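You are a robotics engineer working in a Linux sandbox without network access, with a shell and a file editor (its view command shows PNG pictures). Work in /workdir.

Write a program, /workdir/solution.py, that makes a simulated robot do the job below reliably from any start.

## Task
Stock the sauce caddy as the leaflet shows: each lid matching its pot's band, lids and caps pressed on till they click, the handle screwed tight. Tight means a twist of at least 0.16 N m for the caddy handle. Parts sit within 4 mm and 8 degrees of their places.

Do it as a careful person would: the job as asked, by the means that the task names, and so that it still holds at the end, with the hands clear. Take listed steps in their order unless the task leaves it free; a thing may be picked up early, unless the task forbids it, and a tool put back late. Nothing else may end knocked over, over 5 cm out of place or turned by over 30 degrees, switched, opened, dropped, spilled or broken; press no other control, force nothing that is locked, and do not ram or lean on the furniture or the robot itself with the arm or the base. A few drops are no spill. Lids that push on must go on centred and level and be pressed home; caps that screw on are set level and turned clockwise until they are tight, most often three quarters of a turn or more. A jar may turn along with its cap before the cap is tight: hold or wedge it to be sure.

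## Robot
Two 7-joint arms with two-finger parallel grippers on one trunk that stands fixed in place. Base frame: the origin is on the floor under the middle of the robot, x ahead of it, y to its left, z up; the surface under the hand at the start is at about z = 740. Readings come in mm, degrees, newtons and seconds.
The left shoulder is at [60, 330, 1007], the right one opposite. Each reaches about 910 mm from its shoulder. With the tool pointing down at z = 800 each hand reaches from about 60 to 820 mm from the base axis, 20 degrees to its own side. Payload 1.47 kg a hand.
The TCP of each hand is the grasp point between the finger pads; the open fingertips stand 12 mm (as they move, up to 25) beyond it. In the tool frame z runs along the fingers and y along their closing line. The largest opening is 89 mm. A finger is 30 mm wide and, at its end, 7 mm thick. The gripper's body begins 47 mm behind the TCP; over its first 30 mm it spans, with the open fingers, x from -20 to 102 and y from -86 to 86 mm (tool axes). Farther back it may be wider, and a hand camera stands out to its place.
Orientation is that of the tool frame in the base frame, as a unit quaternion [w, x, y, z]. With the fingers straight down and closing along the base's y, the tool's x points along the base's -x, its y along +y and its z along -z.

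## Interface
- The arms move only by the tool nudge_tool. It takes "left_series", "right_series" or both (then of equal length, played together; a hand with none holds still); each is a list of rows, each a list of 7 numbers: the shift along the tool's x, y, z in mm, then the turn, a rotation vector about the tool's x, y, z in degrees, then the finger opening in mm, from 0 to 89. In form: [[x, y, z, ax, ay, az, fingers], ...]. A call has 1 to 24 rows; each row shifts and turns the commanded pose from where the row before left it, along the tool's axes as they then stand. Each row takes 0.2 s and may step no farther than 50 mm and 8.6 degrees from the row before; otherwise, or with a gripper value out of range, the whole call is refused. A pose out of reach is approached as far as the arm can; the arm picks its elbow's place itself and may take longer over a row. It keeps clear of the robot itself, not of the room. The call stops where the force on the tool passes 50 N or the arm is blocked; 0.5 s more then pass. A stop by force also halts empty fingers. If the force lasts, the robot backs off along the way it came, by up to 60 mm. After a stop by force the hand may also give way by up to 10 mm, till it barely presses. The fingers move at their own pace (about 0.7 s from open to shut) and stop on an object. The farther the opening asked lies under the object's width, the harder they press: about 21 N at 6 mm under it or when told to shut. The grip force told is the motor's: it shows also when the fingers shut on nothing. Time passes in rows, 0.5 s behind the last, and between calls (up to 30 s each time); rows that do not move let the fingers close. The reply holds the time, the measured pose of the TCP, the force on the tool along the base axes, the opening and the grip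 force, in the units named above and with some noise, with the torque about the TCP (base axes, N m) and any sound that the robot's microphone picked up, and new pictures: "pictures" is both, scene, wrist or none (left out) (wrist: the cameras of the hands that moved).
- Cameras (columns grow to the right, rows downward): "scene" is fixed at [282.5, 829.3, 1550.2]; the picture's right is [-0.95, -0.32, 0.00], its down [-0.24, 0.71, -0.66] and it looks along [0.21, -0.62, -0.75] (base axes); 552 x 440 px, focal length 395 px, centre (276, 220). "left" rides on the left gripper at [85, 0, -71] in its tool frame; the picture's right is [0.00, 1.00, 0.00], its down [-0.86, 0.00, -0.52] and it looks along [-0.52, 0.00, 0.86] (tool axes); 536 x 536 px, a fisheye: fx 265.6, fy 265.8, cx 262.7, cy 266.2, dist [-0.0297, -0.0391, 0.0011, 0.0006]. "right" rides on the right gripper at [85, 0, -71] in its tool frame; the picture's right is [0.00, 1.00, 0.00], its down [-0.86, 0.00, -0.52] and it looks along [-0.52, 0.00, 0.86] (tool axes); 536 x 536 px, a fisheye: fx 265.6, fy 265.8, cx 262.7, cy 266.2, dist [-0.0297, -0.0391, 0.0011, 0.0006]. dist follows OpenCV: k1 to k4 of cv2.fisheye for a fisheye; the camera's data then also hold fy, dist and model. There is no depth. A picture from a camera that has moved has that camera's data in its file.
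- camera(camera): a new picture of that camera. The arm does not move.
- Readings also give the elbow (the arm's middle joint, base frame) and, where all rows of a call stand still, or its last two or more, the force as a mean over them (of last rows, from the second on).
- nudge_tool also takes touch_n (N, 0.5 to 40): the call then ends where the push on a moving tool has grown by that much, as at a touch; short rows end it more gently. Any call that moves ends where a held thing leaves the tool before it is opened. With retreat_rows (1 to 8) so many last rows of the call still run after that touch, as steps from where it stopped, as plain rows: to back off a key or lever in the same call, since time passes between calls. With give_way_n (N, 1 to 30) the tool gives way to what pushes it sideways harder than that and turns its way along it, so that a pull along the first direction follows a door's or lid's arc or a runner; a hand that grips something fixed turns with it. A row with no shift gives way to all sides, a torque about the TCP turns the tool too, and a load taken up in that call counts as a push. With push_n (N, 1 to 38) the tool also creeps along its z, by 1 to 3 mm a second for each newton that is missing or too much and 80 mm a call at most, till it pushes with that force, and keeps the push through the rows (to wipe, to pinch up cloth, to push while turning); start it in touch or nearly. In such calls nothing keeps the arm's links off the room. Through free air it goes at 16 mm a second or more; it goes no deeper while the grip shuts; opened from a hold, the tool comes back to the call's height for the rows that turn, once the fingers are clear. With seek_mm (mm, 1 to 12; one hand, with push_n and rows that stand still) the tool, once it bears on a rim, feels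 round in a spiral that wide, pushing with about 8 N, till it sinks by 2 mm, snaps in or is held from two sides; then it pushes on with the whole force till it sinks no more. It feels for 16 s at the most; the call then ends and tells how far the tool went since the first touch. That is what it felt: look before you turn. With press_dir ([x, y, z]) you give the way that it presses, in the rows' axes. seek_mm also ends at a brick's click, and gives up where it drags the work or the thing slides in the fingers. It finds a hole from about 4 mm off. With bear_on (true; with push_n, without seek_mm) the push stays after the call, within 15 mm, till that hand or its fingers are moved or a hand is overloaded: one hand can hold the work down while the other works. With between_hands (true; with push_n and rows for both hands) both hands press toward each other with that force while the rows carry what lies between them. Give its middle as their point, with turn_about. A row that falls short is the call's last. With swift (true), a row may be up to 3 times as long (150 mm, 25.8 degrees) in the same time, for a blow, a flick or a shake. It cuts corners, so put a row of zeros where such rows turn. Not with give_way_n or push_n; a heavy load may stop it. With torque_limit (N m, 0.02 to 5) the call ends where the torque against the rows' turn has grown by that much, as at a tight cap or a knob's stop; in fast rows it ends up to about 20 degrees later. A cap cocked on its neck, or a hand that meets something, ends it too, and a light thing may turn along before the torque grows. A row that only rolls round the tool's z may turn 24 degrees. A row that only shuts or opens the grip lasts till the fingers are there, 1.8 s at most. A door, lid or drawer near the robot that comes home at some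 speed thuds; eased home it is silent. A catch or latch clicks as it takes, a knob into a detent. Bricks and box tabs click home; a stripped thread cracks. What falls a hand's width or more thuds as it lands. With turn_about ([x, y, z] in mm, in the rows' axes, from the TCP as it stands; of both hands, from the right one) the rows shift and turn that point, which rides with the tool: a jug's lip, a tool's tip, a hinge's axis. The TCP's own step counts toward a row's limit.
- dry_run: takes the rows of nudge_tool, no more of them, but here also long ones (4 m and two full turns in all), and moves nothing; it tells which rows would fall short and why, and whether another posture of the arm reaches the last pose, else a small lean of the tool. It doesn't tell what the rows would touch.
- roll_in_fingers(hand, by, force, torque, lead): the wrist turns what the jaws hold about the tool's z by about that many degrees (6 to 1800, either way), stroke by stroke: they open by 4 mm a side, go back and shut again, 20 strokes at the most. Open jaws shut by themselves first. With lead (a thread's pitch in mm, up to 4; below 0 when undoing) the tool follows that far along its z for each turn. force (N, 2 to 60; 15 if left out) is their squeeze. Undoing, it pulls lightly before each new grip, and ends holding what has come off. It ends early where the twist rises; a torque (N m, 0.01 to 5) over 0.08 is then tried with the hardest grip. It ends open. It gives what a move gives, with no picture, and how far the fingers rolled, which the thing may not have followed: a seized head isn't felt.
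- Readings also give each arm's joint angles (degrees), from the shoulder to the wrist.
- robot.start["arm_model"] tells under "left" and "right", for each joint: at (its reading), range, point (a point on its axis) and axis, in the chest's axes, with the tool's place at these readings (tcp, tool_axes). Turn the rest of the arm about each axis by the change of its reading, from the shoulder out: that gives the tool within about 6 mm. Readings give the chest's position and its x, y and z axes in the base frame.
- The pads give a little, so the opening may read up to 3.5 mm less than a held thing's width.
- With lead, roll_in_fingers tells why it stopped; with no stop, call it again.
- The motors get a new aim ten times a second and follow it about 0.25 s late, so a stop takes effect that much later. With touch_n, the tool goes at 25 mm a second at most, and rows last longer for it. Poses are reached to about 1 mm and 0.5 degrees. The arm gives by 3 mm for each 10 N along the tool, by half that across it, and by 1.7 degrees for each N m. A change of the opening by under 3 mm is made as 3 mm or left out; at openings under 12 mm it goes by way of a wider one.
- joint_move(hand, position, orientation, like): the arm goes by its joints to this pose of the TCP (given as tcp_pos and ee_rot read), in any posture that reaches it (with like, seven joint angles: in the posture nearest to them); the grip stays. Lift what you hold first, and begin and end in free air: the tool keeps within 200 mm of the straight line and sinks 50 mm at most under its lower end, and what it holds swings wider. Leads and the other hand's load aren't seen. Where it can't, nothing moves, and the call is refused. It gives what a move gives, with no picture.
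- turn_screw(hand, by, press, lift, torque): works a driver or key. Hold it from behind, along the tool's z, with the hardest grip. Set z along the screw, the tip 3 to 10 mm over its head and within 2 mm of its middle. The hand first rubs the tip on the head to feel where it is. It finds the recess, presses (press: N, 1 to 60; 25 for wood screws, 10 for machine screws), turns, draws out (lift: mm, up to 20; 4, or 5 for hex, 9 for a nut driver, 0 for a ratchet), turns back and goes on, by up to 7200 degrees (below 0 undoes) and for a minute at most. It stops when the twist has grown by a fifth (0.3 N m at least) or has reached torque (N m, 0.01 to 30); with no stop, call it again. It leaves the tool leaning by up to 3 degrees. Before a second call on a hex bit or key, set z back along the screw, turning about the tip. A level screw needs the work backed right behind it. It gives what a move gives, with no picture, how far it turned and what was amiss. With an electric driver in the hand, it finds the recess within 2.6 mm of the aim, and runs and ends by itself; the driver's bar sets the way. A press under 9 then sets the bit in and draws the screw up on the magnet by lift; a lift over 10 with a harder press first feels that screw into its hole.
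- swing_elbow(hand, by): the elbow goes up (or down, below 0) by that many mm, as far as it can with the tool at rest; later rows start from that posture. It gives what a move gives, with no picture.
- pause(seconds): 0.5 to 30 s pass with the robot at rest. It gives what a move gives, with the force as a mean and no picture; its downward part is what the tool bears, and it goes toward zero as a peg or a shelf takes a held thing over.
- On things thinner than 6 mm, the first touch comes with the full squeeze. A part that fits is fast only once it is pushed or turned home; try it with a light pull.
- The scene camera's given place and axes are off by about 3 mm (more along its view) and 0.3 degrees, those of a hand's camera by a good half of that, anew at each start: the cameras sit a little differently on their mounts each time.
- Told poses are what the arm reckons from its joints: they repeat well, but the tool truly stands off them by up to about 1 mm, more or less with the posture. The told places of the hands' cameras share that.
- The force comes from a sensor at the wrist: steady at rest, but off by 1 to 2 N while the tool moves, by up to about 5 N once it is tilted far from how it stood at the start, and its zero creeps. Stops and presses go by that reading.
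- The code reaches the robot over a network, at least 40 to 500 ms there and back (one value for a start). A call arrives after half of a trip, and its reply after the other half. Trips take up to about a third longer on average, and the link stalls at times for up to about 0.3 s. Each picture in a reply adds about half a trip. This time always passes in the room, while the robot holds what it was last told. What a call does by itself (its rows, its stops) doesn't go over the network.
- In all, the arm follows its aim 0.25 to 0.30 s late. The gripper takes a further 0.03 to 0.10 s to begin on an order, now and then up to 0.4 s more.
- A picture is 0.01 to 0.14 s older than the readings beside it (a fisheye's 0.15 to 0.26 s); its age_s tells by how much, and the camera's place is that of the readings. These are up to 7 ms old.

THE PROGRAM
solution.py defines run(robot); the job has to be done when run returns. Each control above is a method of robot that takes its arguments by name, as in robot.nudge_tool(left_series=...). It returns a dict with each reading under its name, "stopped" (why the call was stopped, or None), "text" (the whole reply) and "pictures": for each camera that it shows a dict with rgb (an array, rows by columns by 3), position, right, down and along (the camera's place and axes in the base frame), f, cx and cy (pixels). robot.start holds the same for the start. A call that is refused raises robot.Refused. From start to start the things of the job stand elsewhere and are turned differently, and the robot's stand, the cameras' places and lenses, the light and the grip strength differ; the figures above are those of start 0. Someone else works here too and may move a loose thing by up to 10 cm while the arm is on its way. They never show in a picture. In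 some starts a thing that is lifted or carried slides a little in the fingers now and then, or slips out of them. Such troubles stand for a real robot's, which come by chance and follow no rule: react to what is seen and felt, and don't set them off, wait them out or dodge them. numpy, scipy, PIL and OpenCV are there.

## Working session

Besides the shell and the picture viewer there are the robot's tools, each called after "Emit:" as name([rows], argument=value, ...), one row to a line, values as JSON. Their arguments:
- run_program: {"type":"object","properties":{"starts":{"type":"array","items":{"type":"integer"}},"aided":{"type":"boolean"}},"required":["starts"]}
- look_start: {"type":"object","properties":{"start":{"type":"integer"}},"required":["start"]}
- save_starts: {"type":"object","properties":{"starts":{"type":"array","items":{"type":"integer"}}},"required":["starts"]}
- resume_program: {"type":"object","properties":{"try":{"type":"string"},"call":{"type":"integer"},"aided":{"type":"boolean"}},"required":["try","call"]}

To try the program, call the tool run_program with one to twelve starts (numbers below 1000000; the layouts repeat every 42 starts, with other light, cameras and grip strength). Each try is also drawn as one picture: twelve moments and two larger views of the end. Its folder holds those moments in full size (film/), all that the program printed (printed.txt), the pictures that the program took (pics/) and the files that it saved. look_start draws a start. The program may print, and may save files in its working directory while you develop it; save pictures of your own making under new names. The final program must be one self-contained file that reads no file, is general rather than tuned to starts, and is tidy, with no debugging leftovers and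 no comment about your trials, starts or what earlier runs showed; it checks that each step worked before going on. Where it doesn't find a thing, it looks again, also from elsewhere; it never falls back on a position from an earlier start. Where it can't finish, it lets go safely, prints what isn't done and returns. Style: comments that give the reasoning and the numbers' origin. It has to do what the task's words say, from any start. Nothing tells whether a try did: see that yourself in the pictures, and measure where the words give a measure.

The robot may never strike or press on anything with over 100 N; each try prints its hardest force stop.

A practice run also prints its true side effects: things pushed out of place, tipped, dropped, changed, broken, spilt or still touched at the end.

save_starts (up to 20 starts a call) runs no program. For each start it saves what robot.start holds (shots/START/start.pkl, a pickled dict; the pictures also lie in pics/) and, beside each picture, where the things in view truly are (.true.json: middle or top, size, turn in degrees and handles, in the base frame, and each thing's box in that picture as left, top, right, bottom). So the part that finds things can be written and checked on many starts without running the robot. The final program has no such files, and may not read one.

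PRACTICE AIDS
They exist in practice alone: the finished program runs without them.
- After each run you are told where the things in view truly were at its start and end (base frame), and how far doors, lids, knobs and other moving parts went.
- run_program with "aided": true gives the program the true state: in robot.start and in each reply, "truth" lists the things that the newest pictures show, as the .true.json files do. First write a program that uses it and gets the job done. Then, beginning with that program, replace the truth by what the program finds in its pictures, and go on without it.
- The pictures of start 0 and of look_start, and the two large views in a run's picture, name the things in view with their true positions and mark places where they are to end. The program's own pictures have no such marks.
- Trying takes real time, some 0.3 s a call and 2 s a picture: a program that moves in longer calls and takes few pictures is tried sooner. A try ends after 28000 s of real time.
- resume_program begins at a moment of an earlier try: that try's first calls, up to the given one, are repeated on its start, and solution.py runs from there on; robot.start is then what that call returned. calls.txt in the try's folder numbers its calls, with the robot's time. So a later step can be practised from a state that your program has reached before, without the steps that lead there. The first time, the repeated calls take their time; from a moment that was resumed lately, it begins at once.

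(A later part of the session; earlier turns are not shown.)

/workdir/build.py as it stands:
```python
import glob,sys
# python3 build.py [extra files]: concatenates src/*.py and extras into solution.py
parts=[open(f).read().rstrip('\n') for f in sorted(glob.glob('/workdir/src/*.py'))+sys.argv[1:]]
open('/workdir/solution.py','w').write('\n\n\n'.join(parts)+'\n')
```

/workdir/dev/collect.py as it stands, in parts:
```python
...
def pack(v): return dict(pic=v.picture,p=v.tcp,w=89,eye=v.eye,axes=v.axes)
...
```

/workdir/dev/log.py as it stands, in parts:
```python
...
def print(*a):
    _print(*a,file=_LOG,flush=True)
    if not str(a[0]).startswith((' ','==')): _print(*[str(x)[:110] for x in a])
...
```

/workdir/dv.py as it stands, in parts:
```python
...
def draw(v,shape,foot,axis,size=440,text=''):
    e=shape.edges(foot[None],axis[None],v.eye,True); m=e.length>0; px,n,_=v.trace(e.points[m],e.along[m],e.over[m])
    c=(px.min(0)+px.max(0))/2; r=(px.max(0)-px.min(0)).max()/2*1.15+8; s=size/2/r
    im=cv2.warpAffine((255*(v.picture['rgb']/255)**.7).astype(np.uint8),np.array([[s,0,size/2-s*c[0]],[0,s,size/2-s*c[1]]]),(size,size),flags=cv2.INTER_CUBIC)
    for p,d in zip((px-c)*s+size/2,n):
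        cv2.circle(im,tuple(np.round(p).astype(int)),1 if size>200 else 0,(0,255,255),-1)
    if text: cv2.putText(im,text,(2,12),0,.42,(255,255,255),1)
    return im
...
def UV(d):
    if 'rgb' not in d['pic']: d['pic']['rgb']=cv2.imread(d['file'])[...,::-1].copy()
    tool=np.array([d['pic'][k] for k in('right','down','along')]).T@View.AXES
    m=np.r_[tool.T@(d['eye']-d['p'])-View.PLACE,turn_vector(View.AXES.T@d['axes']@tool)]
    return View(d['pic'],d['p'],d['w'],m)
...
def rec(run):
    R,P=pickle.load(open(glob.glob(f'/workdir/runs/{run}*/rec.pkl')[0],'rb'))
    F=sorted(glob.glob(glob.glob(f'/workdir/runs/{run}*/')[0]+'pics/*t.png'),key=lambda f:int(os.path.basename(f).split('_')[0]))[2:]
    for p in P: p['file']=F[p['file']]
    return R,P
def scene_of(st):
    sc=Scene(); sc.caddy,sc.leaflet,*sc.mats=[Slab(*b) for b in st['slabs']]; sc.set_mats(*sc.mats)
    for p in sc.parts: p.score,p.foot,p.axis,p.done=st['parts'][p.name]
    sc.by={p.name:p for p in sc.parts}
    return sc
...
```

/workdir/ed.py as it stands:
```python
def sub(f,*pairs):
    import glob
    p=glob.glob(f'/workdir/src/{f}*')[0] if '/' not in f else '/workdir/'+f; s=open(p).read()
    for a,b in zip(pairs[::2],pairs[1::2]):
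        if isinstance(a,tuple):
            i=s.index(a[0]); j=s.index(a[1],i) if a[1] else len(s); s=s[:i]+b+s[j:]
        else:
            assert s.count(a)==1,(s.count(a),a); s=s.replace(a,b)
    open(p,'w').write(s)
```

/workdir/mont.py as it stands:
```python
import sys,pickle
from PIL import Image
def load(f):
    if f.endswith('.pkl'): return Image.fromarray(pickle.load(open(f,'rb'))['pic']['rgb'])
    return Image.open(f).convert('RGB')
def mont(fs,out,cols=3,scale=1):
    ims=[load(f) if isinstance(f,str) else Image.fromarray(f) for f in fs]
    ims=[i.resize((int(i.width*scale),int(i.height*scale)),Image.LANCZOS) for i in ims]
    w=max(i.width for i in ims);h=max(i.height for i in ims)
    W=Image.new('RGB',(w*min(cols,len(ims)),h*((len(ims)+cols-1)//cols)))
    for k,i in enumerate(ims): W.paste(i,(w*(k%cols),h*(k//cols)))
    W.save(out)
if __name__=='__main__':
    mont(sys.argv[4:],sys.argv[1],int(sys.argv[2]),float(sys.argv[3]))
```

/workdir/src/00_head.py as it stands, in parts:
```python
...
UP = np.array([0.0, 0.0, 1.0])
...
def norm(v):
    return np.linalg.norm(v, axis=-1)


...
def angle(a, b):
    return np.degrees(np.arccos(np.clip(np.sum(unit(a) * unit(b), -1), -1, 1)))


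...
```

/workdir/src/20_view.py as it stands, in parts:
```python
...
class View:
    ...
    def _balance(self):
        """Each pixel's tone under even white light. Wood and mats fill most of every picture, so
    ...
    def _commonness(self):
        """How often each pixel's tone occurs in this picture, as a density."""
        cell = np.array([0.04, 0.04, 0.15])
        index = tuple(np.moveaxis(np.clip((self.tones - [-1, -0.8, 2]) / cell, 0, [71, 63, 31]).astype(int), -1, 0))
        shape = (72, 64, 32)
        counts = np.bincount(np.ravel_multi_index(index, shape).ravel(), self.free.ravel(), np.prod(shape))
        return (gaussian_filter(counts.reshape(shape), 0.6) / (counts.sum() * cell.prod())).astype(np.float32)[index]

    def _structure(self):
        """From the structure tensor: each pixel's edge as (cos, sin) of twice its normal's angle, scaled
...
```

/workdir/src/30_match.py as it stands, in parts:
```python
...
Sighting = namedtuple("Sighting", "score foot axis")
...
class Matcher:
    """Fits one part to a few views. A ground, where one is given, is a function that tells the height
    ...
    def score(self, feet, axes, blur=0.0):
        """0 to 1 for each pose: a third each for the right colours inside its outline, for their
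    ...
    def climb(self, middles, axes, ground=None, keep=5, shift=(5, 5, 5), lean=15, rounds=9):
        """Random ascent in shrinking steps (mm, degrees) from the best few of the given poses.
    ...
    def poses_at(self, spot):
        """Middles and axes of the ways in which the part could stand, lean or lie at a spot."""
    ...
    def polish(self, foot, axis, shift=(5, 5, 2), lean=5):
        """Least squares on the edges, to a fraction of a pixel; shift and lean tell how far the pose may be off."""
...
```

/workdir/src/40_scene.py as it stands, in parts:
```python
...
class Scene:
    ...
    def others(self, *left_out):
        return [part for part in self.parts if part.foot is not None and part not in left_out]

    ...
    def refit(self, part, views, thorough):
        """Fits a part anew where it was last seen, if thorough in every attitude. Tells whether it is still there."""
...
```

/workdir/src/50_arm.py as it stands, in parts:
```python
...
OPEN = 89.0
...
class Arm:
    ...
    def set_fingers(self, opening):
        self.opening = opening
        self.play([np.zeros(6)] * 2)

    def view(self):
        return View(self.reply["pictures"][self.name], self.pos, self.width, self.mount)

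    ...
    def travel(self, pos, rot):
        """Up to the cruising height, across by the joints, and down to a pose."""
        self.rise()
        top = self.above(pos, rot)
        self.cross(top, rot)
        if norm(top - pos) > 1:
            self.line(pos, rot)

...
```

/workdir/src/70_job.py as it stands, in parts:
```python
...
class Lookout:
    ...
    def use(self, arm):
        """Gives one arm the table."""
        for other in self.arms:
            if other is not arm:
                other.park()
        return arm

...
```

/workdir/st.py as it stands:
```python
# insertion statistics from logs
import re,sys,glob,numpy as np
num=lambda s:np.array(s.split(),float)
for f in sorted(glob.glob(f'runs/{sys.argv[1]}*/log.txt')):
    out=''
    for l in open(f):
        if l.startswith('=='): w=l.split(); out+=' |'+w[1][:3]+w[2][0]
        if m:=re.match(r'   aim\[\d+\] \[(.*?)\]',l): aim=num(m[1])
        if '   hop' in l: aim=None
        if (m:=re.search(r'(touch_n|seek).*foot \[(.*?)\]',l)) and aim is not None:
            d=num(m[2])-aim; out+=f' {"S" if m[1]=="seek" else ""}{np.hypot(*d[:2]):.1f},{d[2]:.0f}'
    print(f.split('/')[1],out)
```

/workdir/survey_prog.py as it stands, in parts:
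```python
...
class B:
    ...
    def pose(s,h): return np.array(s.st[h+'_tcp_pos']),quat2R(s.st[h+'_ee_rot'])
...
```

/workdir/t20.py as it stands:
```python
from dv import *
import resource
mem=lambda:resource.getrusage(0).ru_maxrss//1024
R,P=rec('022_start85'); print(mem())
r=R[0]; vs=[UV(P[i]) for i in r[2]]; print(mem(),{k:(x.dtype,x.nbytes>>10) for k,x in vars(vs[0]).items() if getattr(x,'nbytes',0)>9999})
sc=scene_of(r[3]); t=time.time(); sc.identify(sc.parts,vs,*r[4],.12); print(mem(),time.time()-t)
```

```bash
cd /workdir && dmesg 2>/dev/null | grep -i -m3 "killed process"; grep -n "\.tones\|\.image\|\.lines\|\.grain\|\.common" src/* | grep -v "^src/20" | cut -c1-170; python3 - <<'E'
from ed import sub
sub('20',
'''def sample(image, pixels):
    """An image's values between its pixels; 0 outside it."""
''','''def pack(image):
    """Values within +-8 as 16-bit numbers, since some dozens of views are kept at a time."""
    return np.round(np.clip(image, -8, 8) * 4000).astype(np.int16)


def unpack(values):
    return values / np.float32(4000) if values.dtype == np.int16 else values


def sample(image, pixels):
    """An image's values between its pixels; 0 outside it."""
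''',
'    return values[:count].reshape(','    return unpack(values[:count]).reshape(',
'''        self.image = cv2.GaussianBlur(picture["rgb"].astype(np.float32), (0, 0), 0.7)
        # What shows the room: the fisheye's circle, less the gripper's body and the fingers.
''','''        # What shows the room: the rows above the gripper's body, within the fisheye's circle, less the fingers.
        self.image = cv2.GaussianBlur(picture["rgb"][:420].astype(np.float32), (0, 0), 0.7)
''','        free[420:] = 0\n','        free[-1] = 0\n',
'''        self.tones = self._balance()
        self.common = self._commonness()
        self.lines, self.grain = self._structure()
''','''        self.tones = pack(self._balance())
        self.common = self._commonness()
        self.lines, self.grain = map(pack, self._structure())
        self.image = pack(self.image / 32)
''',
'np.clip((self.tones - [-1','np.clip((unpack(self.tones) - [-1',
'cell.prod())).astype(np.float32)[index]','cell.prod())).astype(np.float16)[index]',
'np.moveaxis(self.tones - mean','np.moveaxis(unpack(self.tones) - mean',
'2 * self.common + 0.3','2 * self.common.astype(np.float32) + 0.3',
'colours = sample(self.image, line)','colours = 32 * sample(self.image, line)')
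E
python3 t20.py; grep -B8 -A12 "it was moved" runs/022_start85/log.txt runs/022_start105/log.txt -h | cut -c1-170
```

```text
src/30_match.py:18:                layers[..., 2] *= 0.4 + 0.8 * view.grain
src/30_match.py:20:                layers[..., 0] *= 1.1 - 0.8 * view.grain
src/30_match.py:39:            line = np.sum(sample(view.lines, pixels).reshape(-1, 2, 2).T * np.array([cos * cos - sin * sin, 2 * cos * sin])[:, None], 0)
src/40_scene.py:48:    redness = [cv2.GaussianBlur(view.tones[..., 0], (0, 0), 1) for view in views]
src/40_scene.py:136:                    brightness = overhead(views, [view.tones[..., 2] for view in views], plane_grid(low, high, PLATE, cell))
96
305 {'image': (dtype('int16'), 1319), 'free': (dtype('float32'), 879), 'tones': (dtype('int16'), 1319), 'common': (dtype('float16'), 439), 'lines': (dtype('int16'), 1758), 'grain': (dtype('int16'), 439)}
409 37.34565472602844
       touch_n stop tcp [674.2  60.3 792.5] foot [674.   59.7 748.6] F [-0.7 -0.9  0.4] T [14. -7.  0.] w 48.8
        polish n1 0.41 d [-0.2  0.3  0. ] a 0.0
   glance[49] True [-0.2  0.3  0. ]  err [-1.2 -1.2 -0.1] ttilt 0
== walnut pot call 214 t 1521 cpu 161
   refit[51] walnut pot True 0.44->0.46 foot [ 380.2 -220.7  750. ] tilt 0 moved 0.3 err [-0.8  0.3 -0.1] ttilt 0
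   hop right slant 0 w 49 foot [-0.   0.  43.9] lean 0->0 to None
        polish n1 0.03 d [-0.4  0.4  0. ] a 0.0
   glance[53] False [0. 0. 0.]  err [ 1.2 67.3 -0.1] ttilt 0
walnut pot: it was moved
== walnut pot call 231 t 1553 cpu 165
        caddy 0.97 [563.4  56.7] -177.28 
   FINDCADDY [0.4 0.5 0. ] 0.006776192962687186
   refit[55] walnut pot False 0.46->0.46 foot [ 380.2 -220.7  750. ] tilt 0 moved 0.0 err [ 1.2 67.3 -0.1] ttilt 0
   identify[56] walnut pot 0.42 [ 379 -288  773] 2 
   refit[57] walnut pot True 0.42->0.46 foot [ 378.8 -288.3  750. ] tilt 0 moved 0.7 err [-0.2 -0.3 -0.1] ttilt 0
   hop right slant 0 w 49 foot [-0.   0.  43.9] lean 0->0 to None
        polish n1 0.45 d [-0.1  0.2  0. ] a 0.0
   glance[59] True [-0.1  0.2  0. ]  err [-0.3 -0.1 -0.1] ttilt 0
       touch_n  tcp [ 378.9 -288.7  794. ] foot None F [-0.1  0.3  0.2] T [-4. -1.  0.] w 60.8
   picked [-0.6  0.  44.4] 0.3 w 48.8
        polish n1 0.45 d [-0.4  0.1  0.2] a 0.6
--
         tcp [422.7  30.7 823. ] foot None F [-1.1  1.6 14.9] T [12. 27. -1.] w 0.0
      heard snap # 463
         tcp [422.6  30.9 822.3] foot None F [-2.7  2.6 19.9] T [21. 31. -1.] w 0.0
== salt shaker call 464 t 2033 cpu 175
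   refit[112] salt shaker True 0.40->0.41 foot [584.  521.8 746.7] tilt 26 moved 24.5 err [ -0.9 -11.7  20.5] ttilt 90
   hop left slant 0 w 31 foot [-0.   0.  50.7] lean 26->0 to None
        polish n1 0.14 d [ 0.3 -0.1  0. ] a 0.0
   glance[114] False [0. 0. 0.]  err [ -0.9 -11.7  20.5] ttilt 90
salt shaker: it was moved
== salt shaker call 484 t 2067 cpu 178
        caddy 0.96 [531.8  36.8] -177.12 
   FINDCADDY [-0.6 -0.1  0. ] 0.12020323021015411
   refit[116] salt shaker True 0.41->0.47 foot [584.3 515.8 757.1] tilt 91 moved 23.8 err [0.2 0.9 0.3] ttilt 90
   hop left slant -36 w 31 foot [21.3  0.  52.2] lean 55->36 to None
        polish n1 0.42 d [-0.5  0.1  0. ] a 0.0
   glance[118] True [-0.5  0.1  0. ]  err [-0.2  1.   0.3] ttilt 90
       touch_n  tcp [584.6 570.1 769.5] foot None F [ 0.3 -0.5 -1.7] T [-19.   2.  -3.] w 43.7
   picked [20.9 -0.  52. ] -36.2 w 31.5
        polish n1 0.18 d [ 0.1  0.3 -0. ] a 0.5
        polish n1 0.19 d [ 0.1  0.8 -0.5] a 3.2
   grip[119] d [-0.3  0.1  0.2] da [ 0.4 -0.1 -0.3] [-0.4 -0.8  1.6]
```

```bash
cd /workdir && python3 - <<'E'
from ed import sub
sub('30','0.4 + 0.8 * view.grain','0.4 + 0.8 * unpack(view.grain)','1.1 - 0.8 * view.grain','1.1 - 0.8 * unpack(view.grain)')
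sub('40',
('''        best = Sighting(0, part.foot, part.axis)''','''        if thorough:  # it may lean'''),
'''        best = Sighting(0, part.foot, part.axis)
        for _ in range(1 + thorough):
            middle = best.foot + best.axis * half
            found = matcher.climb(middle[None], best.axis[None], self.ground)
            if thorough:
                found += matcher.climb(*matcher.poses_at(middle), self.ground, keep=6)[:3]
            best = max([best] + [matcher.polish(*pose) for _, *pose in found], key=lambda fit: fit.score + 0.02 * (fit.axis[2] > 0.99))
''')
E
cat > t21.py <<'E'
# replay thorough refits against truth: t21.py run...
from dv import *
for run in sys.argv[1:]:
    R,P=rec(run); out=[]
    for k,r in enumerate(R):
        if r[0]!='refit' or not r[5]: continue
        sc=scene_of(r[3]); p=sc.by[r[1]]; ok=sc.refit(p,[UV(P[i]) for i in r[2]],True)
        out.append(f"{p.name[:3]}{p.name.split()[-1][0]} {p.score:.2f} {norm(p.middle-r[5]['centre']):.0f} {abs(angle(p.axis,UP)-r[5]['tilt']):.0f}"+('' if ok else ' LOST'))
    print(run,' | '.join(out))
E
python3 t21.py 022_start105; python3 st.py 022 | cut -c1-420 | grep '|'; python3 build.py dev/log.py
```

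```text
022_start105 vinc 0.36 0 0 | carp 0.49 0 0 | celp 0.42 1 1 | onip 0.43 0 0 | garp 0.53 0 0 | tomp 0.46 1 0 | walp 0.43 0 0 | carl 0.64 1 0 | cell 0.59 1 0 | onil 0.72 1 0 | garl 0.63 1 0 | toml 0.56 1 2 | sals 0.41 24 63 | sals 0.47 1 1 | peps 0.62 0 0 | oilc 0.40 1 0 | vinc 0.36 0 0
022_start105  |carp 0.9,1 |celp 0.5,1 |onip 0.6,1 |garp 0.9,1 |tomp 0.6,0 |walp 0.9,0 |carl 0.8,1 |cell 0.9,1 |onil 0.6,1 |garl 0.7,1 |toml 0.8,1 |wall 0.8,1 |sals |sals 0.1,2 |peps 0.1,0 |oilc 0.2,0 |vinc 0.9,13 0.5,12 0.3,13 0.2,13 1.6,14 1.3,13 0.5,13 0.7,13 1.2,13 0.6,-0 |oilc 1.0,1 |vinc 0.6,1 |hanc 0.8,1
022_start120  |carp 0.4,1 |celp 0.2,1 |onip 0.7,0 |garp 0.6,0 |tomp 0.2,0 |walp 0.4,0 |carl 0.6,1 |cell 0.9,1 |onil 0.8,1 |garl 0.9,1 |toml 0.7,1 |wall 0.3,1 |sals 0.3,0 |peps 0.5,2 |oilc 1.0,13 0.9,13 0.6,14 0.6,13 1.4,14 0.5,0 |vinc 0.5,12 1.1,-0 |oilc 0.3,1 |vinc 0.1,1 |hanc 0.6,2
022_start85  |carp 0.6,0 |celp 0.4,0 |onip 0.8,0 |garp 0.7,0 |tomp 0.2,1 |walp |walp 0.4,0 |carl 0.8,1 |cell 0.2,1 |onil 1.2,1 |garl 0.6,1 |toml 1.1,1 |wall 0.4,0 |sals 0.2,0 |peps 0.2,0 |oilc 0.1,12 0.9,0 |vinc 0.8,2 |oilc 0.4,1 |vinc 0.8,1 |hanc 1.2,1
022_start92  |carp |carp 1.1,1 |celp 0.6,1 |onip 0.7,1 |garp 1.0,1 |tomp 0.8,0 |walp 0.3,1 |carl 1.4,1 |cell 0.9,1 |onil 1.3,2 |garl 0.9,1 |toml 1.0,1 |wall 1.0,1 |sals 0.1,1 |peps 0.5,0 |oilc 0.2,3 |vinc 0.2,12 0.6,12 0.6,13 0.6,13 1.6,14 1.8,14 1.5,13 0.9,12 0.8,-1 |oilc 1.1,1 |vinc 0.6,1 |hanc 1.1,1
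022_start95  |carp 0.9,0 |celp 0.4,0 |onip 0.1,0 |garp 0.4,0 |tomp 0.9,1 |walp 0.4,0 |carl 0.8,1 |cell 0.8,1 |onil 1.0,1 |garl 0.7,1 |toml 0.6,1 |wall 0.3,1 |sals 0.8,0 |peps 0.5,14 0.4,0 |oilc 0.3,15 0.6,3 |vinc 0.0,12 0.4,12 0.9,13 0.7,13 1.4,14 1.1,13 1.3,13 0.9,13 0.9,13 0.7,-0 |oilc 0.8,1 |vinc 0.4,1 |hanc 1.3,2
```

```bash
cd /workdir && for n in 92 95 105; do awk '/^== vinegar cruet/{f=1} /^== oil cap/{f=0} f' runs/022_start$n/log.txt | tac | awk '{print} /   hop/{exit}' | tac | grep -v caddy | cut -c1-135 | sed 's/touch_n stop tcp \[[^]]*\]//;s/  */ /g'; done
```

```text
 hop left slant -36 w 39 foot [29.2 0. 55.8] lean 54->36 to None
 polish n1 0.42 d [ 1.1 0. -0. ] a 0.0
 glance[151] True [ 1.1 0. -0. ] err [ 1.4 0.1 -0.4] ttilt 90
 touch_n tcp [ 484.2 -127.2 778.3] foot None F [-0.5 0. -0.3] T [-4. -8. 4.] w 51.6
 picked [29.4 -0. 55.8] -36.2 w 39.2
 polish n1 0.26 d [0.2 0.8 0.4] a 0.8
 polish n1 0.30 d [-1.3 -0.9 -0.1] a 0.6
 grip[152] d [-0.7 0.6 0. ] da [ 0.4 -0.6 -0.3] [-1.2 0.5 -2.5]
 aim[153] [609.6 83.6 748. ] d [1.4 0.5 0. ] 
 polish n1 0.28 d [-0. 0. 0.5] a 0.2
 polish n1 0.34 d [-2.7 -2.1 0.7] a 4.1
 grip[154] d [-0.3 0. -0.4] da [ 0.1 -0.1 -0.1] [-1.5 0.4 -1.8]
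 aim[155] [609.6 83.5 748. ] d [-0. -0.1 0. ] 
 foot [609.6 83.7 760.4] F [-0.6 -0.5 -1.4] T [10. -2. 5.] w 39.2
 foot [609. 83.7 759.7] F [-0.6 -0.4 -2.1] T [ 9. -2. 5.] w 39.2
 foot [610.1 83.1 760.9] F [-0.4 -0.5 -1.2] T [6. 1. 6.] w 39.2
 foot [610. 83. 760.9] F [-0.9 -0.5 -1. ] T [9. 0. 7.] w 39.2
 foot [611.2 83.3 761.9] F [-0.8 -0.4 -1.6] T [ 9. -6. 4.] w 39.2
 foot [611.4 83.3 762.1] F [-0.4 -0.5 -1.4] T [ 8. -1. 5.] w 39.2
 foot [610. 84.9 760.6] F [-0.4 -0.7 -1.3] T [ 5. -4. 4.] w 39.2
 foot [609.8 84.4 760.4] F [-0.6 -0.9 -1.1] T [ 3. -2. 4.] w 39.2
 foot [609. 84. 746.9] F [-0.9 -1.3 -1.1] T [ 2. -3. 4.] w 39.2
 polish n1 0.28 d [0.3 0.3 0. ] a 0.0
 glance[156] True [0.3 0.3 0. ] err [-0.2 0.9 0. ] ttilt 0
 hop right slant 0 w 39 foot [-0. 0. 58.1] lean 0->0 to None
 polish n1 0.37 d [-0.1 0.2 -0. ] a 0.0
 glance[145] True [-0.1 0.2 -0. ] err [ 0.1 1.1 -0. ] ttilt 0
 touch_n tcp [ 689.8 -297.2 808.3] foot None F [-0.6 -0.8 0.6] T [12. -6. 1.] w 51.2
 picked [-0.7 0. 58.8] 0.0 w 39.6
 polish n1 0.34 d [-0.9 -0.6 -0.1] a 1.2
 polish n1 0.39 d [ 0.8 -0. 1.2] a 1.1
 grip[146] d [-1.1 -0.2 0.1] da [ 1.2 -0.1 0. ] [-0.1 0.5 -1.2]
 aim[147] [471.5 -35. 748. ] d [-0.8 1.6 0. ] 
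 polish n1 0.29 d [ 0. -0.2 -0.1] a 0.3
 polish n1 0.30 d [ 0.1 -0.5 0.3] a 0.7
 grip[148] d [-0.1 0.1 0.1] da [ 0.3 -0. 0. ] [-0.3 0.3 -1. ]
 aim[149] [471.4 -35.1 748. ] d [-0.1 -0.1 0. ] 
 foot [471.4 -35.1 760.4] F [-0.9 -1.1 0.7] T [10. -3. 1.] w 39.6
 foot [471. -35.3 760. ] F [-0.4 -1.1 -0.7] T [ 8. -3. 1.] w 39.6
 foot [472.1 -34.5 761.2] F [-0.7 -1. 0.1] T [13. 0. 1.] w 39.6
 foot [471.9 -34.6 761.1] F [-0.8 -1. -0.4] T [12. -3. 0.] w 39.6
 foot [472.7 -34.7 761.9] F [-0.4 -1.1 -0.7] T [16. -2. 1.] w 39.6
 foot [472.4 -34.6 761.2] F [-1.1 -1.1 0.4] T [12. 2. 1.] w 39.6
 foot [472.5 -34.5 761.3] F [-0.5 -1. 0.4] T [10. -1. 1.] w 39.6
 foot [472.1 -34.6 760.9] F [-0.7 -1. -0.1] T [8. 2. 1.] w 39.6
 foot [470.6 -34.6 760.8] F [-0.6 -1.7 0.1] T [ 7. -2. 1.] w 39.6
 foot [471.4 -34.4 747.7] F [-0.5 -1.7 0.6] T [ 6. -3. 1.] w 39.6
 polish n1 0.29 d [ 0.3 0.7 -0. ] a 0.0
 glance[150] True [ 0.3 0.7 -0. ] err [-0.3 0.6 -0. ] ttilt 0
 hop right slant 0 w 39 foot [-0. 0. 58.1] lean 0->0 to None
 polish n1 0.31 d [-0.5 -0.2 -0. ] a 0.0
 glance[145] True [-0.5 -0.2 -0. ] err [-0.5 -0.2 -0. ] ttilt 0
 touch_n tcp [ 705.1 -345.4 807.9] foot None F [-1.1 -0.7 0.2] T [ 8. -17. 0.] w 50.8
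 picked [-0.1 0. 58.4] 0.3 w 39.7
 polish n1 0.29 d [-0.3 0.1 0. ] a 0.4
 polish n1 0.34 d [1.1 0.9 1. ] a 0.3
 grip[146] d [-0.2 -0.3 -0. ] da [0.2 0.3 0. ] [-1.1 -0.8 -0.7]
 aim[147] [424.6 -41.9 748. ] d [-0. 0.6 0. ] 
 polish n1 0.25 d [ 0.1 -0.1 -0.2] a 0.2
 polish n1 0.27 d [-0.2 0. 1.2] a 1.2
 grip[148] d [-0. 0.1 0.2] da [0.2 0. 0. ] [ 0.4 -1. -1.1]
 aim[149] [424.9 -42.1 748. ] d [ 0.3 -0.2 0. ] 
 foot [425.7 -41.8 760.8] F [-1.4 -1. -0.2] T [ 6. -17. 1.] w 39.7
 foot [425.4 -42.1 760.5] F [-1.4 -1.1 -0.2] T [ 10. -14. 1.] w 39.7
 foot [425.2 -42. 761.1] F [-1.7 -1.3 1. ] T [ 8. -11. 1.] w 39.7
 foot [425.1 -42.1 760.9] F [-1.1 -1.1 -0.2] T [ 9. -11. 1.] w 39.7
 foot [426.1 -41. 761.6] F [-0.9 -0.7 -0.7] T [ 8. -14. 0.] w 39.7
 foot [425.9 -41.3 761.3] F [-1. -0.9 -0.7] T [ 5. -13. 1.] w 39.7
 foot [425.4 -41.9 760.8] F [-1.2 -1.4 -0.2] T [ 9. -15. 1.] w 39.7
 foot [425.5 -41.8 760.9] F [-1.4 -1.3 0.1] T [ 4. -16. 1.] w 39.7
 foot [423.7 -41.8 760.8] F [-1.2 -2.9 -0.6] T [ -2. -12. 2.] w 39.7
 foot [424.4 -41.7 747.9] F [-0.8 -1.9 0.3] T [ 5. -11. 2.] w 39.7
 polish n1 0.26 d [-0.9 0.2 -0. ] a 0.0
 glance[150] True [-0.9 0.2 -0. ] err [ 0. -0.9 -0. ] ttilt 0
```

```bash
cd /workdir && python3 - <<'E'
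from ed import sub
sub('80','((1.3, 4), (2.3, 6))','((1.1, 6), (2.2, 8))')
E
cat > t20.py <<'E'
from dv import *
R,P=rec('022_start105'); r=R[112]; sc=scene_of(r[3]); p=sc.by[r[1]]; vs=[UV(P[i]) for i in r[2]]
m=Matcher(p,vs,sc.others(p)); true=R[116][4]
print(m.polish(*true),m.polish(*r[4]),[v.eye-p.middle for v in vs])
for v in vs: print([Matcher(p,[v]).score(a[None],b[None]) for a,b in(true,r[4])])
mont([draw(v,p.shape,*q,300) for q in(r[4],true) for v in vs],'v/a.png',3)
E
python3 t20.py
```

```text
Sighting(score=np.float64(0.38052091863489923), foot=array([584.58, 516.17, 755.02]), axis=array([-0.01,  1.  ,  0.02])) Sighting(score=np.float64(0.39951856956603526), foot=array([583.68, 522.08, 747.  ]), axis=array([-0.01,  0.41,  0.91])) [array([ -17.97, -127.46,  178.82]), array([118.95,  47.66, 178.65]), array([-100.68,   79.66,  179.13])]
[array([0.45]), array([0.47])]
[array([0.44]), array([0.43])]
[array([0.26]), array([0.22])]
```

View /workdir/v/a.png

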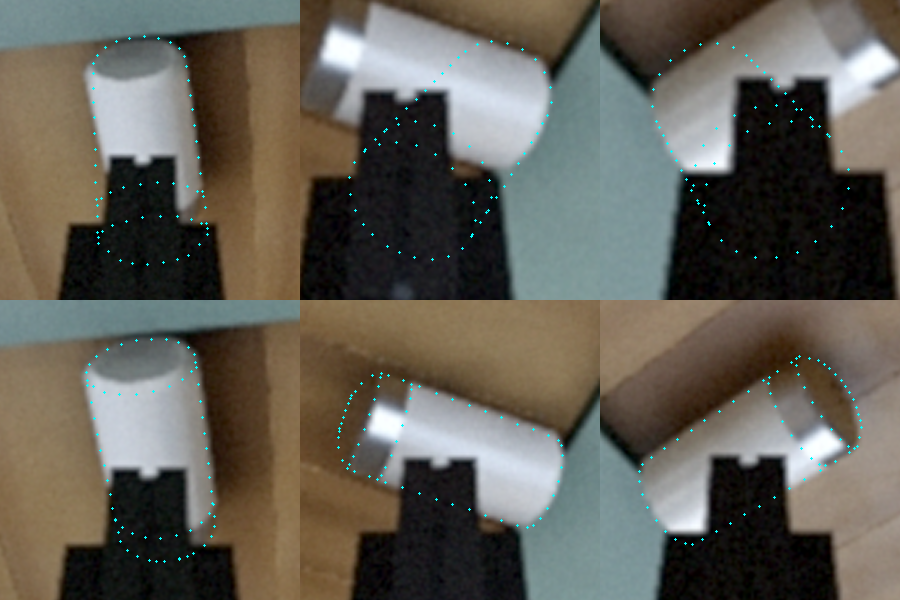

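```bash
cd /workdir && python3 - <<'E'
from ed import sub
sub('70','''                self.use(arm).travel(*pose)
''','''                self.use(arm).travel(*pose)
                if arm.opening < OPEN:  # shut fingers would hide the middle of the picture
                    arm.set_fingers(OPEN)
''')
E
python3 build.py dev/log.py
```

```text
(no output)
```

Emit:
run_program(starts=[89,99,106,112,122,123], aided=true)

```text
start 89: the program ran to its end; ended at 1413 s after 676 calls; force stops 0; side effects: none; picture: runs/023_start89/film.png
truly, at the start (base frame, mm): sauce caddy middle [428.0, -20.0, 760.0], turned -90.0 degrees; carrot pot middle [298.0, 286.0, 773.0], turned -85.0 degrees; celery pot middle [319.0, 396.0, 773.0], turned -83.0 degrees; onion pot middle [446.0, -435.0, 773.0], turned -168.0 degrees; garlic pot middle [270.0, -419.0, 773.0], turned 168.0 degrees; tomato pot middle [382.0, 213.0, 773.0], turned -85.0 degrees; walnut pot middle [285.0, -330.0, 773.0], turned -90.0 degrees; oil cruet middle [567.0, 264.0, 797.0], turned 24.0 degrees; vinegar cruet middle [585.0, -278.0, 787.0], turned -87.0 degrees; small salt shaker middle [451.0, 340.0, 783.0], turned -85.0 degrees; small pepper shaker middle [441.0, -316.0, 783.0], turned -11.0 degrees; orange pot lid middle [375.0, 293.0, 756.0], turned -85.0 degrees; green pot lid middle [253.0, 200.0, 753.0], turned -51.0 degrees; white pot lid middle [357.0, -356.0, 756.0], turned 166.0 degrees; yellow pot lid middle [252.0, -229.0, 756.0], turned 17.0 degrees; red pot lid middle [240.0, 386.0, 753.0], turned 86.0 degrees
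truly, at the end (base frame, mm): sauce caddy middle [429.0, -19.0, 760.0], turned -90.0 degrees; carrot pot middle [358.0, 92.0, 771.0], turned -130.0 degrees; celery pot middle [358.0, 19.0, 771.0], turned -127.0 degrees; onion pot middle [357.0, -57.0, 771.0], turned -98.0 degrees; garlic pot middle [358.0, -130.0, 771.0], turned -127.0 degrees; tomato pot middle [432.0, 92.0, 771.0], turned -85.0 degrees; walnut pot middle [432.0, -130.0, 771.0], turned -45.0 degrees; oil cruet middle [504.0, 91.0, 795.0], turned 7.0 degrees; vinegar cruet middle [504.0, -130.0, 795.0], turned -118.0 degrees; small salt shaker middle [503.0, 25.0, 781.0], turned -115.0 degrees; small pepper shaker middle [504.0, -64.0, 781.0], turned 19.0 degrees; orange pot lid middle [358.0, 92.0, 792.0], turned -113.0 degrees; green pot lid middle [358.0, 19.0, 792.0], turned 175.0 degrees; white pot lid middle [357.0, -57.0, 792.0], turned -148.0 degrees; yellow pot lid middle [358.0, -130.0, 792.0], turned 33.0 degrees; red pot lid middle [432.0, 92.0, 792.0], turned -8.0 degrees
The caddy is stocked.
END 676 1506.7652938365936 118.268709966

start 99: the program ran to its end; ended at 1540 s after 725 calls; force stops 0; side effects: none; picture: runs/023_start99/film.png
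truly, at the start (base frame, mm): sauce caddy middle [531.0, 40.0, 760.0], turned -92.0 degrees; carrot pot middle [360.0, 350.0, 773.0], turned 179.0 degrees; celery pot middle [463.0, 479.0, 769.0], turned -174.0 degrees; onion pot middle [384.0, -399.0, 773.0], turned -109.0 degrees; garlic pot middle [545.0, -202.0, 773.0], turned 148.0 degrees; tomato pot middle [459.0, 236.0, 773.0], turned -2.0 degrees; walnut pot middle [349.0, -281.0, 773.0], turned 140.0 degrees; oil cruet middle [653.0, 383.0, 797.0], turned 156.0 degrees; vinegar cruet middle [724.0, -470.0, 760.0], turned 87.0 degrees; small salt shaker middle [550.0, 255.0, 783.0], turned -173.0 degrees; small pepper shaker middle [464.0, -290.0, 783.0], turned -133.0 degrees; orange pot lid middle [468.0, 337.0, 756.0], turned -89.0 degrees; green pot lid middle [347.0, 218.0, 752.0], turned -120.0 degrees; white pot lid middle [544.0, -411.0, 754.0], turned -169.0 degrees; yellow pot lid middle [433.0, -180.0, 756.0], turned 29.0 degrees; red pot lid middle [385.0, 460.0, 756.0], turned -14.0 degrees
truly, at the end (base frame, mm): sauce caddy middle [532.0, 39.0, 760.0], turned -92.0 degrees; carrot pot middle [466.0, 153.0, 771.0], turned 134.0 degrees; celery pot middle [463.0, 79.0, 771.0], turned 52.0 degrees; onion pot middle [460.0, 5.0, 771.0], turned -49.0 degrees; garlic pot middle [457.0, -68.0, 771.0], turned 148.0 degrees; tomato pot middle [540.0, 150.0, 771.0], turned -18.0 degrees; walnut pot middle [531.0, -72.0, 771.0], turned 169.0 degrees; oil cruet middle [611.0, 147.0, 795.0], turned 142.0 degrees; vinegar cruet middle [602.0, -75.0, 795.0], turned 75.0 degrees; small salt shaker middle [608.0, 82.0, 781.0], turned -173.0 degrees; small pepper shaker middle [605.0, -8.0, 781.0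], turned -118.0 degrees; orange pot lid middle [466.0, 153.0, 792.0], turned -133.0 degrees; green pot lid middle [463.0, 79.0, 792.0], turned -122.0 degrees; white pot lid middle [460.0, 5.0, 792.0], turned -33.0 degrees; yellow pot lid middle [457.0, -68.0, 792.0], turned 59.0 degrees; red pot lid middle [540.0, 150.0, 792.0], turned -59.0 degrees
The caddy is stocked.
END 725 1641.5379049777985 147.020242117

start 106: the program ran to its end; ended at 2621 s after 1244 calls; force stops 0; side effects: none; picture: runs/023_start106/film.png
truly, at the start (base frame, mm): sauce caddy middle [646.0, 25.0, 760.0], turned -89.0 degrees; carrot pot middle [496.0, 346.0, 773.0], turned -92.0 degrees; celery pot middle [609.0, 451.0, 773.0], turned -157.0 degrees; onion pot middle [451.0, -378.0, 773.0], turned 126.0 degrees; garlic pot middle [554.0, -209.0, 773.0], turned -89.0 degrees; tomato pot middle [571.0, 263.0, 773.0], turned -92.0 degrees; walnut pot middle [477.0, -290.0, 773.0], turned -89.0 degrees; oil cruet middle [852.0, 492.0, 760.0], turned -67.0 degrees; vinegar cruet middle [720.0, -169.0, 797.0], turned 110.0 degrees; small salt shaker middle [650.0, 349.0, 783.0], turned 34.0 degrees; small pepper shaker middle [636.0, -328.0, 783.0], turned -89.0 degrees; orange pot lid middle [575.0, 329.0, 756.0], turned -1.0 degrees; green pot lid middle [493.0, 266.0, 756.0], turned -92.0 degrees; white pot lid middle [640.0, -246.0, 756.0], turned 35.0 degrees; yellow pot lid middle [468.0, -194.0, 756.0], turned -11.0 degrees; red pot lid middle [519.0, 429.0, 756.0], turned -5.0 degrees
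truly, at the end (base frame, mm): sauce caddy middle [646.0, 25.0, 760.0], turned -89.0 degrees; carrot pot middle [573.0, 134.0, 771.0], turned -93.0 degrees; celery pot middle [575.0, 59.0, 771.0], turned 173.0 degrees; onion pot middle [576.0, -14.0, 771.0], turned -174.0 degrees; garlic pot middle [577.0, -88.0, 771.0], turned -38.0 degrees; tomato pot middle [648.0, 136.0, 771.0], turned -77.0 degrees; walnut pot middle [652.0, -85.0, 771.0], turned -74.0 degrees; oil cruet middle [569.0, 342.0, 770.0], turned 91.0 degrees; vinegar cruet middle [724.0, -84.0, 795.0], turned 110.0 degrees; small salt shaker middle [720.0, 71.0, 781.0], turned 34.0 degrees; small pepper shaker middle [721.0, -19.0, 781.0], turned -59.0 degrees; orange pot lid middle [573.0, 134.0, 792.0], turned -30.0 degrees; green pot lid middle [575.0, 59.0, 792.0], turned -122.0 degrees; white pot lid middle [576.0, -14.0, 792.0], turned 125.0 degrees; yellow pot lid middle [577.0, -88.0, 792.0], turned 3.0 degrees; red pot lid middle [648.0, 136.0, 792.0], turned -35.0 degrees
oil cruet: refused: it found no way there; nothing moved
oil cruet: refused: it found no way there; nothing moved
oil cruet: refused: it found no way there; nothing moved
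oil cruet: refused: it found no way there; nothing moved
oil cruet: refused: it found no way there; nothing moved
oil cruet: refused: it found no way there; nothing moved
vinegar cap: refused: it found no way there; nothing moved
vinegar cap: it did not go onto its seat
vinegar cap: it did not go onto its seat
handle: stopped in row 4 (left hand): the held thing left the tool; the commanded pose is now the measured one
Not done: oil cruet, oil cap
END 1237 2917.1815185546875 256.705594537

start 112: the program ran to its end; ended at 2382 s after 1262 calls; force stops 0; side effects: none; picture: runs/023_start112/film.png
truly, at the start (base frame, mm): sauce caddy middle [388.0, -16.0, 760.0], turned -4.0 degrees; carrot pot middle [280.0, 293.0, 773.0], turned -92.0 degrees; celery pot middle [380.0, 386.0, 773.0], turned -108.0 degrees; onion pot middle [268.0, -444.0, 773.0], turned -14.0 degrees; garlic pot middle [474.0, -188.0, 768.0], turned -128.0 degrees; tomato pot middle [351.0, 153.0, 770.0], turned 105.0 degrees; walnut pot middle [271.0, -361.0, 773.0], turned -45.0 degrees; oil cruet middle [550.0, 320.0, 797.0], turned -88.0 degrees; vinegar cruet middle [489.0, -533.0, 760.0], turned 178.0 degrees; small salt shaker middle [447.0, 406.0, 783.0], turned -44.0 degrees; small pepper shaker middle [396.0, -247.0, 783.0], turned 166.0 degrees; orange pot lid middle [437.0, 270.0, 756.0], turned 160.0 degrees; green pot lid middle [252.0, 181.0, 755.0], turned -159.0 degrees; white pot lid middle [363.0, -330.0, 756.0], turned -90.0 degrees; yellow pot lid middle [285.0, -224.0, 756.0], turned -156.0 degrees; red pot lid middle [275.0, 421.0, 755.0], turned -126.0 degrees
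truly, at the end (base frame, mm): sauce caddy middle [388.0, -16.0, 760.0], turned -4.0 degrees; carrot pot middle [272.0, -79.0, 771.0], turned -122.0 degrees; celery pot middle [347.0, -84.0, 771.0], turned -168.0 degrees; onion pot middle [421.0, -90.0, 771.0], turned 84.0 degrees; garlic pot middle [494.0, -95.0, 771.0], turned -81.0 degrees; tomato pot middle [278.0, -6.0, 771.0], turned 132.0 degrees; walnut pot middle [499.0, -20.0, 771.0], turned 12.0 degrees; oil cruet middle [284.0, 67.0, 795.0], turned -119.0 degrees; vinegar cruet middle [505.0, 51.0, 795.0], turned -123.0 degrees; small salt shaker middle [349.0, 62.0, 781.0], turned -89.0 degrees; small pepper shaker middle [439.0, 56.0, 781.0], turned -179.0 degrees; orange pot lid middle [272.0, -79.0, 792.0], turned 114.0 degrees; green pot lid middle [347.0, -84.0, 792.0], turned -172.0 degrees; white pot lid middle [421.0, -90.0, 792.0], turned -75.0 degrees; yellow pot lid middle [494.0, -95.0, 792.0], turned -156.0 degrees; red pot lid middle [278.0, -6.0, 792.0], turned 88.0 degrees
onion pot: stopped (right hand): the held thing left the tool; the commanded pose is now the measured one
vinegar cruet: stopped (right hand): the held thing left the tool; the commanded pose is now the measured one
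oil cap: it did not go onto its seat
oil cap: its seat is not where it was
oil cap: the fingers met something
oil cap: it did not go onto its seat
oil cap: stopped (left hand): the held thing left the tool; the commanded pose is now the measured one
oil cap: it did not go onto its seat
oil cap: the hand fell short of a pose
oil cap: it did not go onto its seat
vinegar cap: its seat is not where it was
vinegar cap: its seat is not where it was
Not done: oil cap
END 1262 2783.954113006592 204.750551478

start 122: the program ran to its end; ended at 1508 s after 735 calls; force stops 0; side effects: none; picture: runs/023_start122/film.png
truly, at the start (base frame, mm): sauce caddy middle [413.0, 80.0, 760.0], turned 6.0 degrees; carrot pot middle [285.0, 390.0, 773.0], turned -90.0 degrees; celery pot middle [363.0, 470.0, 773.0], turned -90.0 degrees; onion pot middle [272.0, -311.0, 773.0], turned -160.0 degrees; garlic pot middle [363.0, -150.0, 773.0], turned -90.0 degrees; tomato pot middle [363.0, 310.0, 773.0], turned -90.0 degrees; walnut pot middle [269.0, -222.0, 773.0], turned -170.0 degrees; oil cruet middle [448.0, 596.0, 760.0], turned 2.0 degrees; vinegar cruet middle [532.0, -54.0, 767.0], turned 3.0 degrees; small salt shaker middle [443.0, 430.0, 783.0], turned -90.0 degrees; small pepper shaker middle [441.0, -348.0, 783.0], turned 27.0 degrees; orange pot lid middle [363.0, 390.0, 756.0], turned -90.0 degrees; green pot lid middle [285.0, 310.0, 756.0], turned -90.0 degrees; white pot lid middle [363.0, -230.0, 756.0], turned -90.0 degrees; yellow pot lid middle [266.0, -124.0, 756.0], turned -66.0 degrees; red pot lid middle [251.0, 461.0, 756.0], turned -169.0 degrees
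truly, at the end (base frame, mm): sauce caddy middle [414.0, 80.0, 760.0], turned 5.0 degrees; carrot pot middle [311.0, 0.0, 771.0], turned -150.0 degrees; celery pot middle [385.0, 7.0, 771.0], turned -149.0 degrees; onion pot middle [458.0, 14.0, 771.0], turned -147.0 degrees; garlic pot middle [532.0, 20.0, 771.0], turned -75.0 degrees; tomato pot middle [304.0, 73.0, 771.0], turned -120.0 degrees; walnut pot middle [525.0, 95.0, 771.0], turned -140.0 degrees; oil cruet middle [296.0, 145.0, 795.0], turned 4.0 degrees; vinegar cruet middle [518.0, 166.0, 795.0], turned 69.0 degrees; small salt shaker middle [362.0, 151.0, 781.0], turned -150.0 degrees; small pepper shaker middle [452.0, 160.0, 781.0], turned 88.0 degrees; orange pot lid middle [311.0, 0.0, 792.0], turned -150.0 degrees; green pot lid middle [385.0, 7.0, 792.0], turned -105.0 degrees; white pot lid middle [458.0, 14.0, 792.0], turned -90.0 degrees; yellow pot lid middle [532.0, 20.0, 792.0], turned -66.0 degrees; red pot lid middle [304.0, 73.0, 792.0], turned 131.0 degrees
The caddy is stocked.
END 735 1601.1489398479462 134.71841353

start 123: the program ran to its end; ended at 1653 s after 749 calls; force stops 0; side effects: none; picture: runs/023_start123/film.png
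truly, at the start (base frame, mm): sauce caddy middle [646.0, 42.0, 760.0], turned -92.0 degrees; carrot pot middle [495.0, 357.0, 773.0], turned -94.0 degrees; celery pot middle [588.0, 454.0, 773.0], turned -45.0 degrees; onion pot middle [448.0, -392.0, 773.0], turned 70.0 degrees; garlic pot middle [542.0, -207.0, 773.0], turned -178.0 degrees; tomato pot middle [567.0, 272.0, 773.0], turned -94.0 degrees; walnut pot middle [560.0, -364.0, 773.0], turned 68.0 degrees; oil cruet middle [680.0, 455.0, 797.0], turned 125.0 degrees; vinegar cruet middle [701.0, -195.0, 797.0], turned 130.0 degrees; small salt shaker middle [628.0, 274.0, 783.0], turned -3.0 degrees; small pepper shaker middle [624.0, -128.0, 770.0], turned 179.0 degrees; orange pot lid middle [573.0, 351.0, 756.0], turned -94.0 degrees; green pot lid middle [489.0, 277.0, 756.0], turned -94.0 degrees; white pot lid middle [563.0, -280.0, 756.0], turned -90.0 degrees; yellow pot lid middle [459.0, -184.0, 756.0], turned 158.0 degrees; red pot lid middle [500.0, 437.0, 756.0], turned -94.0 degrees
truly, at the end (base frame, mm): sauce caddy middle [647.0, 42.0, 760.0], turned -92.0 degrees; carrot pot middle [580.0, 154.0, 771.0], turned -94.0 degrees; celery pot middle [578.0, 80.0, 771.0], turned -121.0 degrees; onion pot middle [574.0, 8.0, 771.0], turned 114.0 degrees; garlic pot middle [573.0, -67.0, 771.0], turned -103.0 degrees; tomato pot middle [654.0, 152.0, 771.0], turned -95.0 degrees; walnut pot middle [647.0, -69.0, 771.0], turned 98.0 degrees; oil cruet middle [726.0, 149.0, 795.0], turned 96.0 degrees; vinegar cruet middle [719.0, -71.0, 795.0], turned 130.0 degrees; small salt shaker middle [723.0, 84.0, 781.0], turned -3.0 degrees; small pepper shaker middle [720.0, -6.0, 781.0], turned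 117.0 degrees; orange pot lid middle [580.0, 154.0, 792.0], turned -109.0 degrees; green pot lid middle [578.0, 80.0, 792.0], turned -124.0 degrees; white pot lid middle [574.0, 8.0, 792.0], turned -74.0 degrees; yellow pot lid middle [573.0, -67.0, 792.0], turned 173.0 degrees; red pot lid middle [654.0, 152.0, 792.0], turned -124.0 degrees
The caddy is stocked.
END 749 1737.9444043636322 136.771334264
```

```bash
cd /workdir && cat > lg.sh <<'E'
#!/bin/bash
# lg.sh RUN_start "from regex" "to regex" : compact log
awk -v a="$2" -v b="$3" '$0~a{f=1} f&&$0~b{exit} f' runs/$1/log.txt | grep -v "^        " | sed 's/touch_n stop tcp \[[^]]*\]/ts/;s/  */ /g;s/\[ /[/g;s/ \]/]/g;s/array//g;s/the commanded pose.*//' | cut -c1-150
E
chmod +x lg.sh; ./lg.sh 023_start106 "== oil cruet" "== vinegar cruet" | head -36; grep -n -i "refus" runs/023_start106/calls.txt | head -3
```

```text
== oil cruet call 511 t 1079 cpu 94
 refit[130] oil cruet True 0.39->0.45 foot [808.4 472.5 759.6] tilt 88 moved 1.2 err [-0.7 -0.3 1.] ttilt 90
 hop left slant 235 w 39 foot [42.8 0. -16.3] lean 37->35 to (([605.4, 344.1, 769.6]), ([-1., 0., 0.]))
 glance[132] True [1.6 -0.2 0.1] err [0.9 -0.5 1.1] ttilt 90
 touch_n tcp [849.3 489.6 772.2] foot None F [0.4 -0.6 0.3] T [4. 7. 10.] w 50.8
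 picked [41.9 0. -15.5] 234.9 w 39.2
 grip[133] d [0.4 -0.2 -0.2] da [0.4 0.2 0.5] [-1. -0.5 1.2]
 ts foot [606.1 344. 771.1] F [0.2 -0.4 0.7] T [7. 0. 0.] w 39.2
 refit[134] oil cruet True 0.45->0.52 foot [606.8 344.1 770.3] tilt 91 moved 1.6 err [-0.2 -0.1 -0.2] ttilt 90
 hop left slant -36 w 39 foot [29.2 0. 55.8] lean 55->36 to None
 glance[136] True [-0.1 -0. -0.] err [-0.3 -0.1 -0.2] ttilt 90
 touch_n tcp [545. 343.8 778.7] foot None F [0.4 -0.7 0.1] T [4. 6. 11.] w 50.8
 picked [28.9 0. 55.3] -36.0 w 39.2
oil cruet: refused: it found no way there; nothing moved
 grip[137] d [-1.1 0.1 -0.] da [0.6 -0.3 -0.4] [-1.6 0.3 -0.2]
 ts foot [607.8 344. 770.3] F [0.5 -0.9 -0.2] T [5. 4. 12.] w 39.2
== oil cruet call 566 t 1214 cpu 120
 FINDCADDY [0.5 -1.8 0.] 0.0647015288608612
 refit[139] oil cruet True 0.52->0.52 foot [608. 343.7 770.] tilt 90 moved 0.5 err [-1. -0.6 -0.3] ttilt 90
 hop left slant -36 w 39 foot [29.2 0. 55.8] lean 54->36 to None
 glance[141] True [0.3 -0.1 -0.] err [-0.8 -0.6 -0.3] ttilt 90
 touch_n tcp [547. 343.7 779.7] foot None F [0.3 -0.7 0.1] T [3. 4. 11.] w 50.8
 picked [28. -0. 55.6] -36.0 w 39.2
oil cruet: refused: it found no way there; nothing moved
 grip[142] d [-0.8 0. -0.1] da [0.4 -0.3 -0.3] [-1.2 -0.2 -0.4]
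 ts foot [609.4 343.9 769.8] F [0. -0.4 -0.2] T [2. 2. 8.] w 39.2
== oil cruet call 598 t 1286 cpu 131
 FINDCADDY [-0.1 -0.1 0.] 0.051977973292546345
 refit[144] oil cruet True 0.52->0.53 foot [610.1 343.4 770.4] tilt 91 moved 0.9 err [-0.9 0.1 -0.2] ttilt 90
 hop left slant -36 w 39 foot [29.2 0. 55.8] lean 55->36 to None
 glance[146] True [0.4 0. -0.] err [-0.5 0.2 -0.2] ttilt 90
 touch_n tcp [548. 343. 778.2] foot None F [-0.2 -0.6 0.] T [4. -1. 11.] w 50.8
 picked [29.7 -0. 55.7] -36.0 w 39.2
oil cruet: refused: it found no way there; nothing moved
 grip[147] d [0.4 -0.3 0.2] da [-0.1 0.1 0.1] [0.4 -0.5 -0.]
 ts foot [612.3 344.5 770.6] F [0. -0.8 -0.4] T [4. -3. 14.] w 39.2
```

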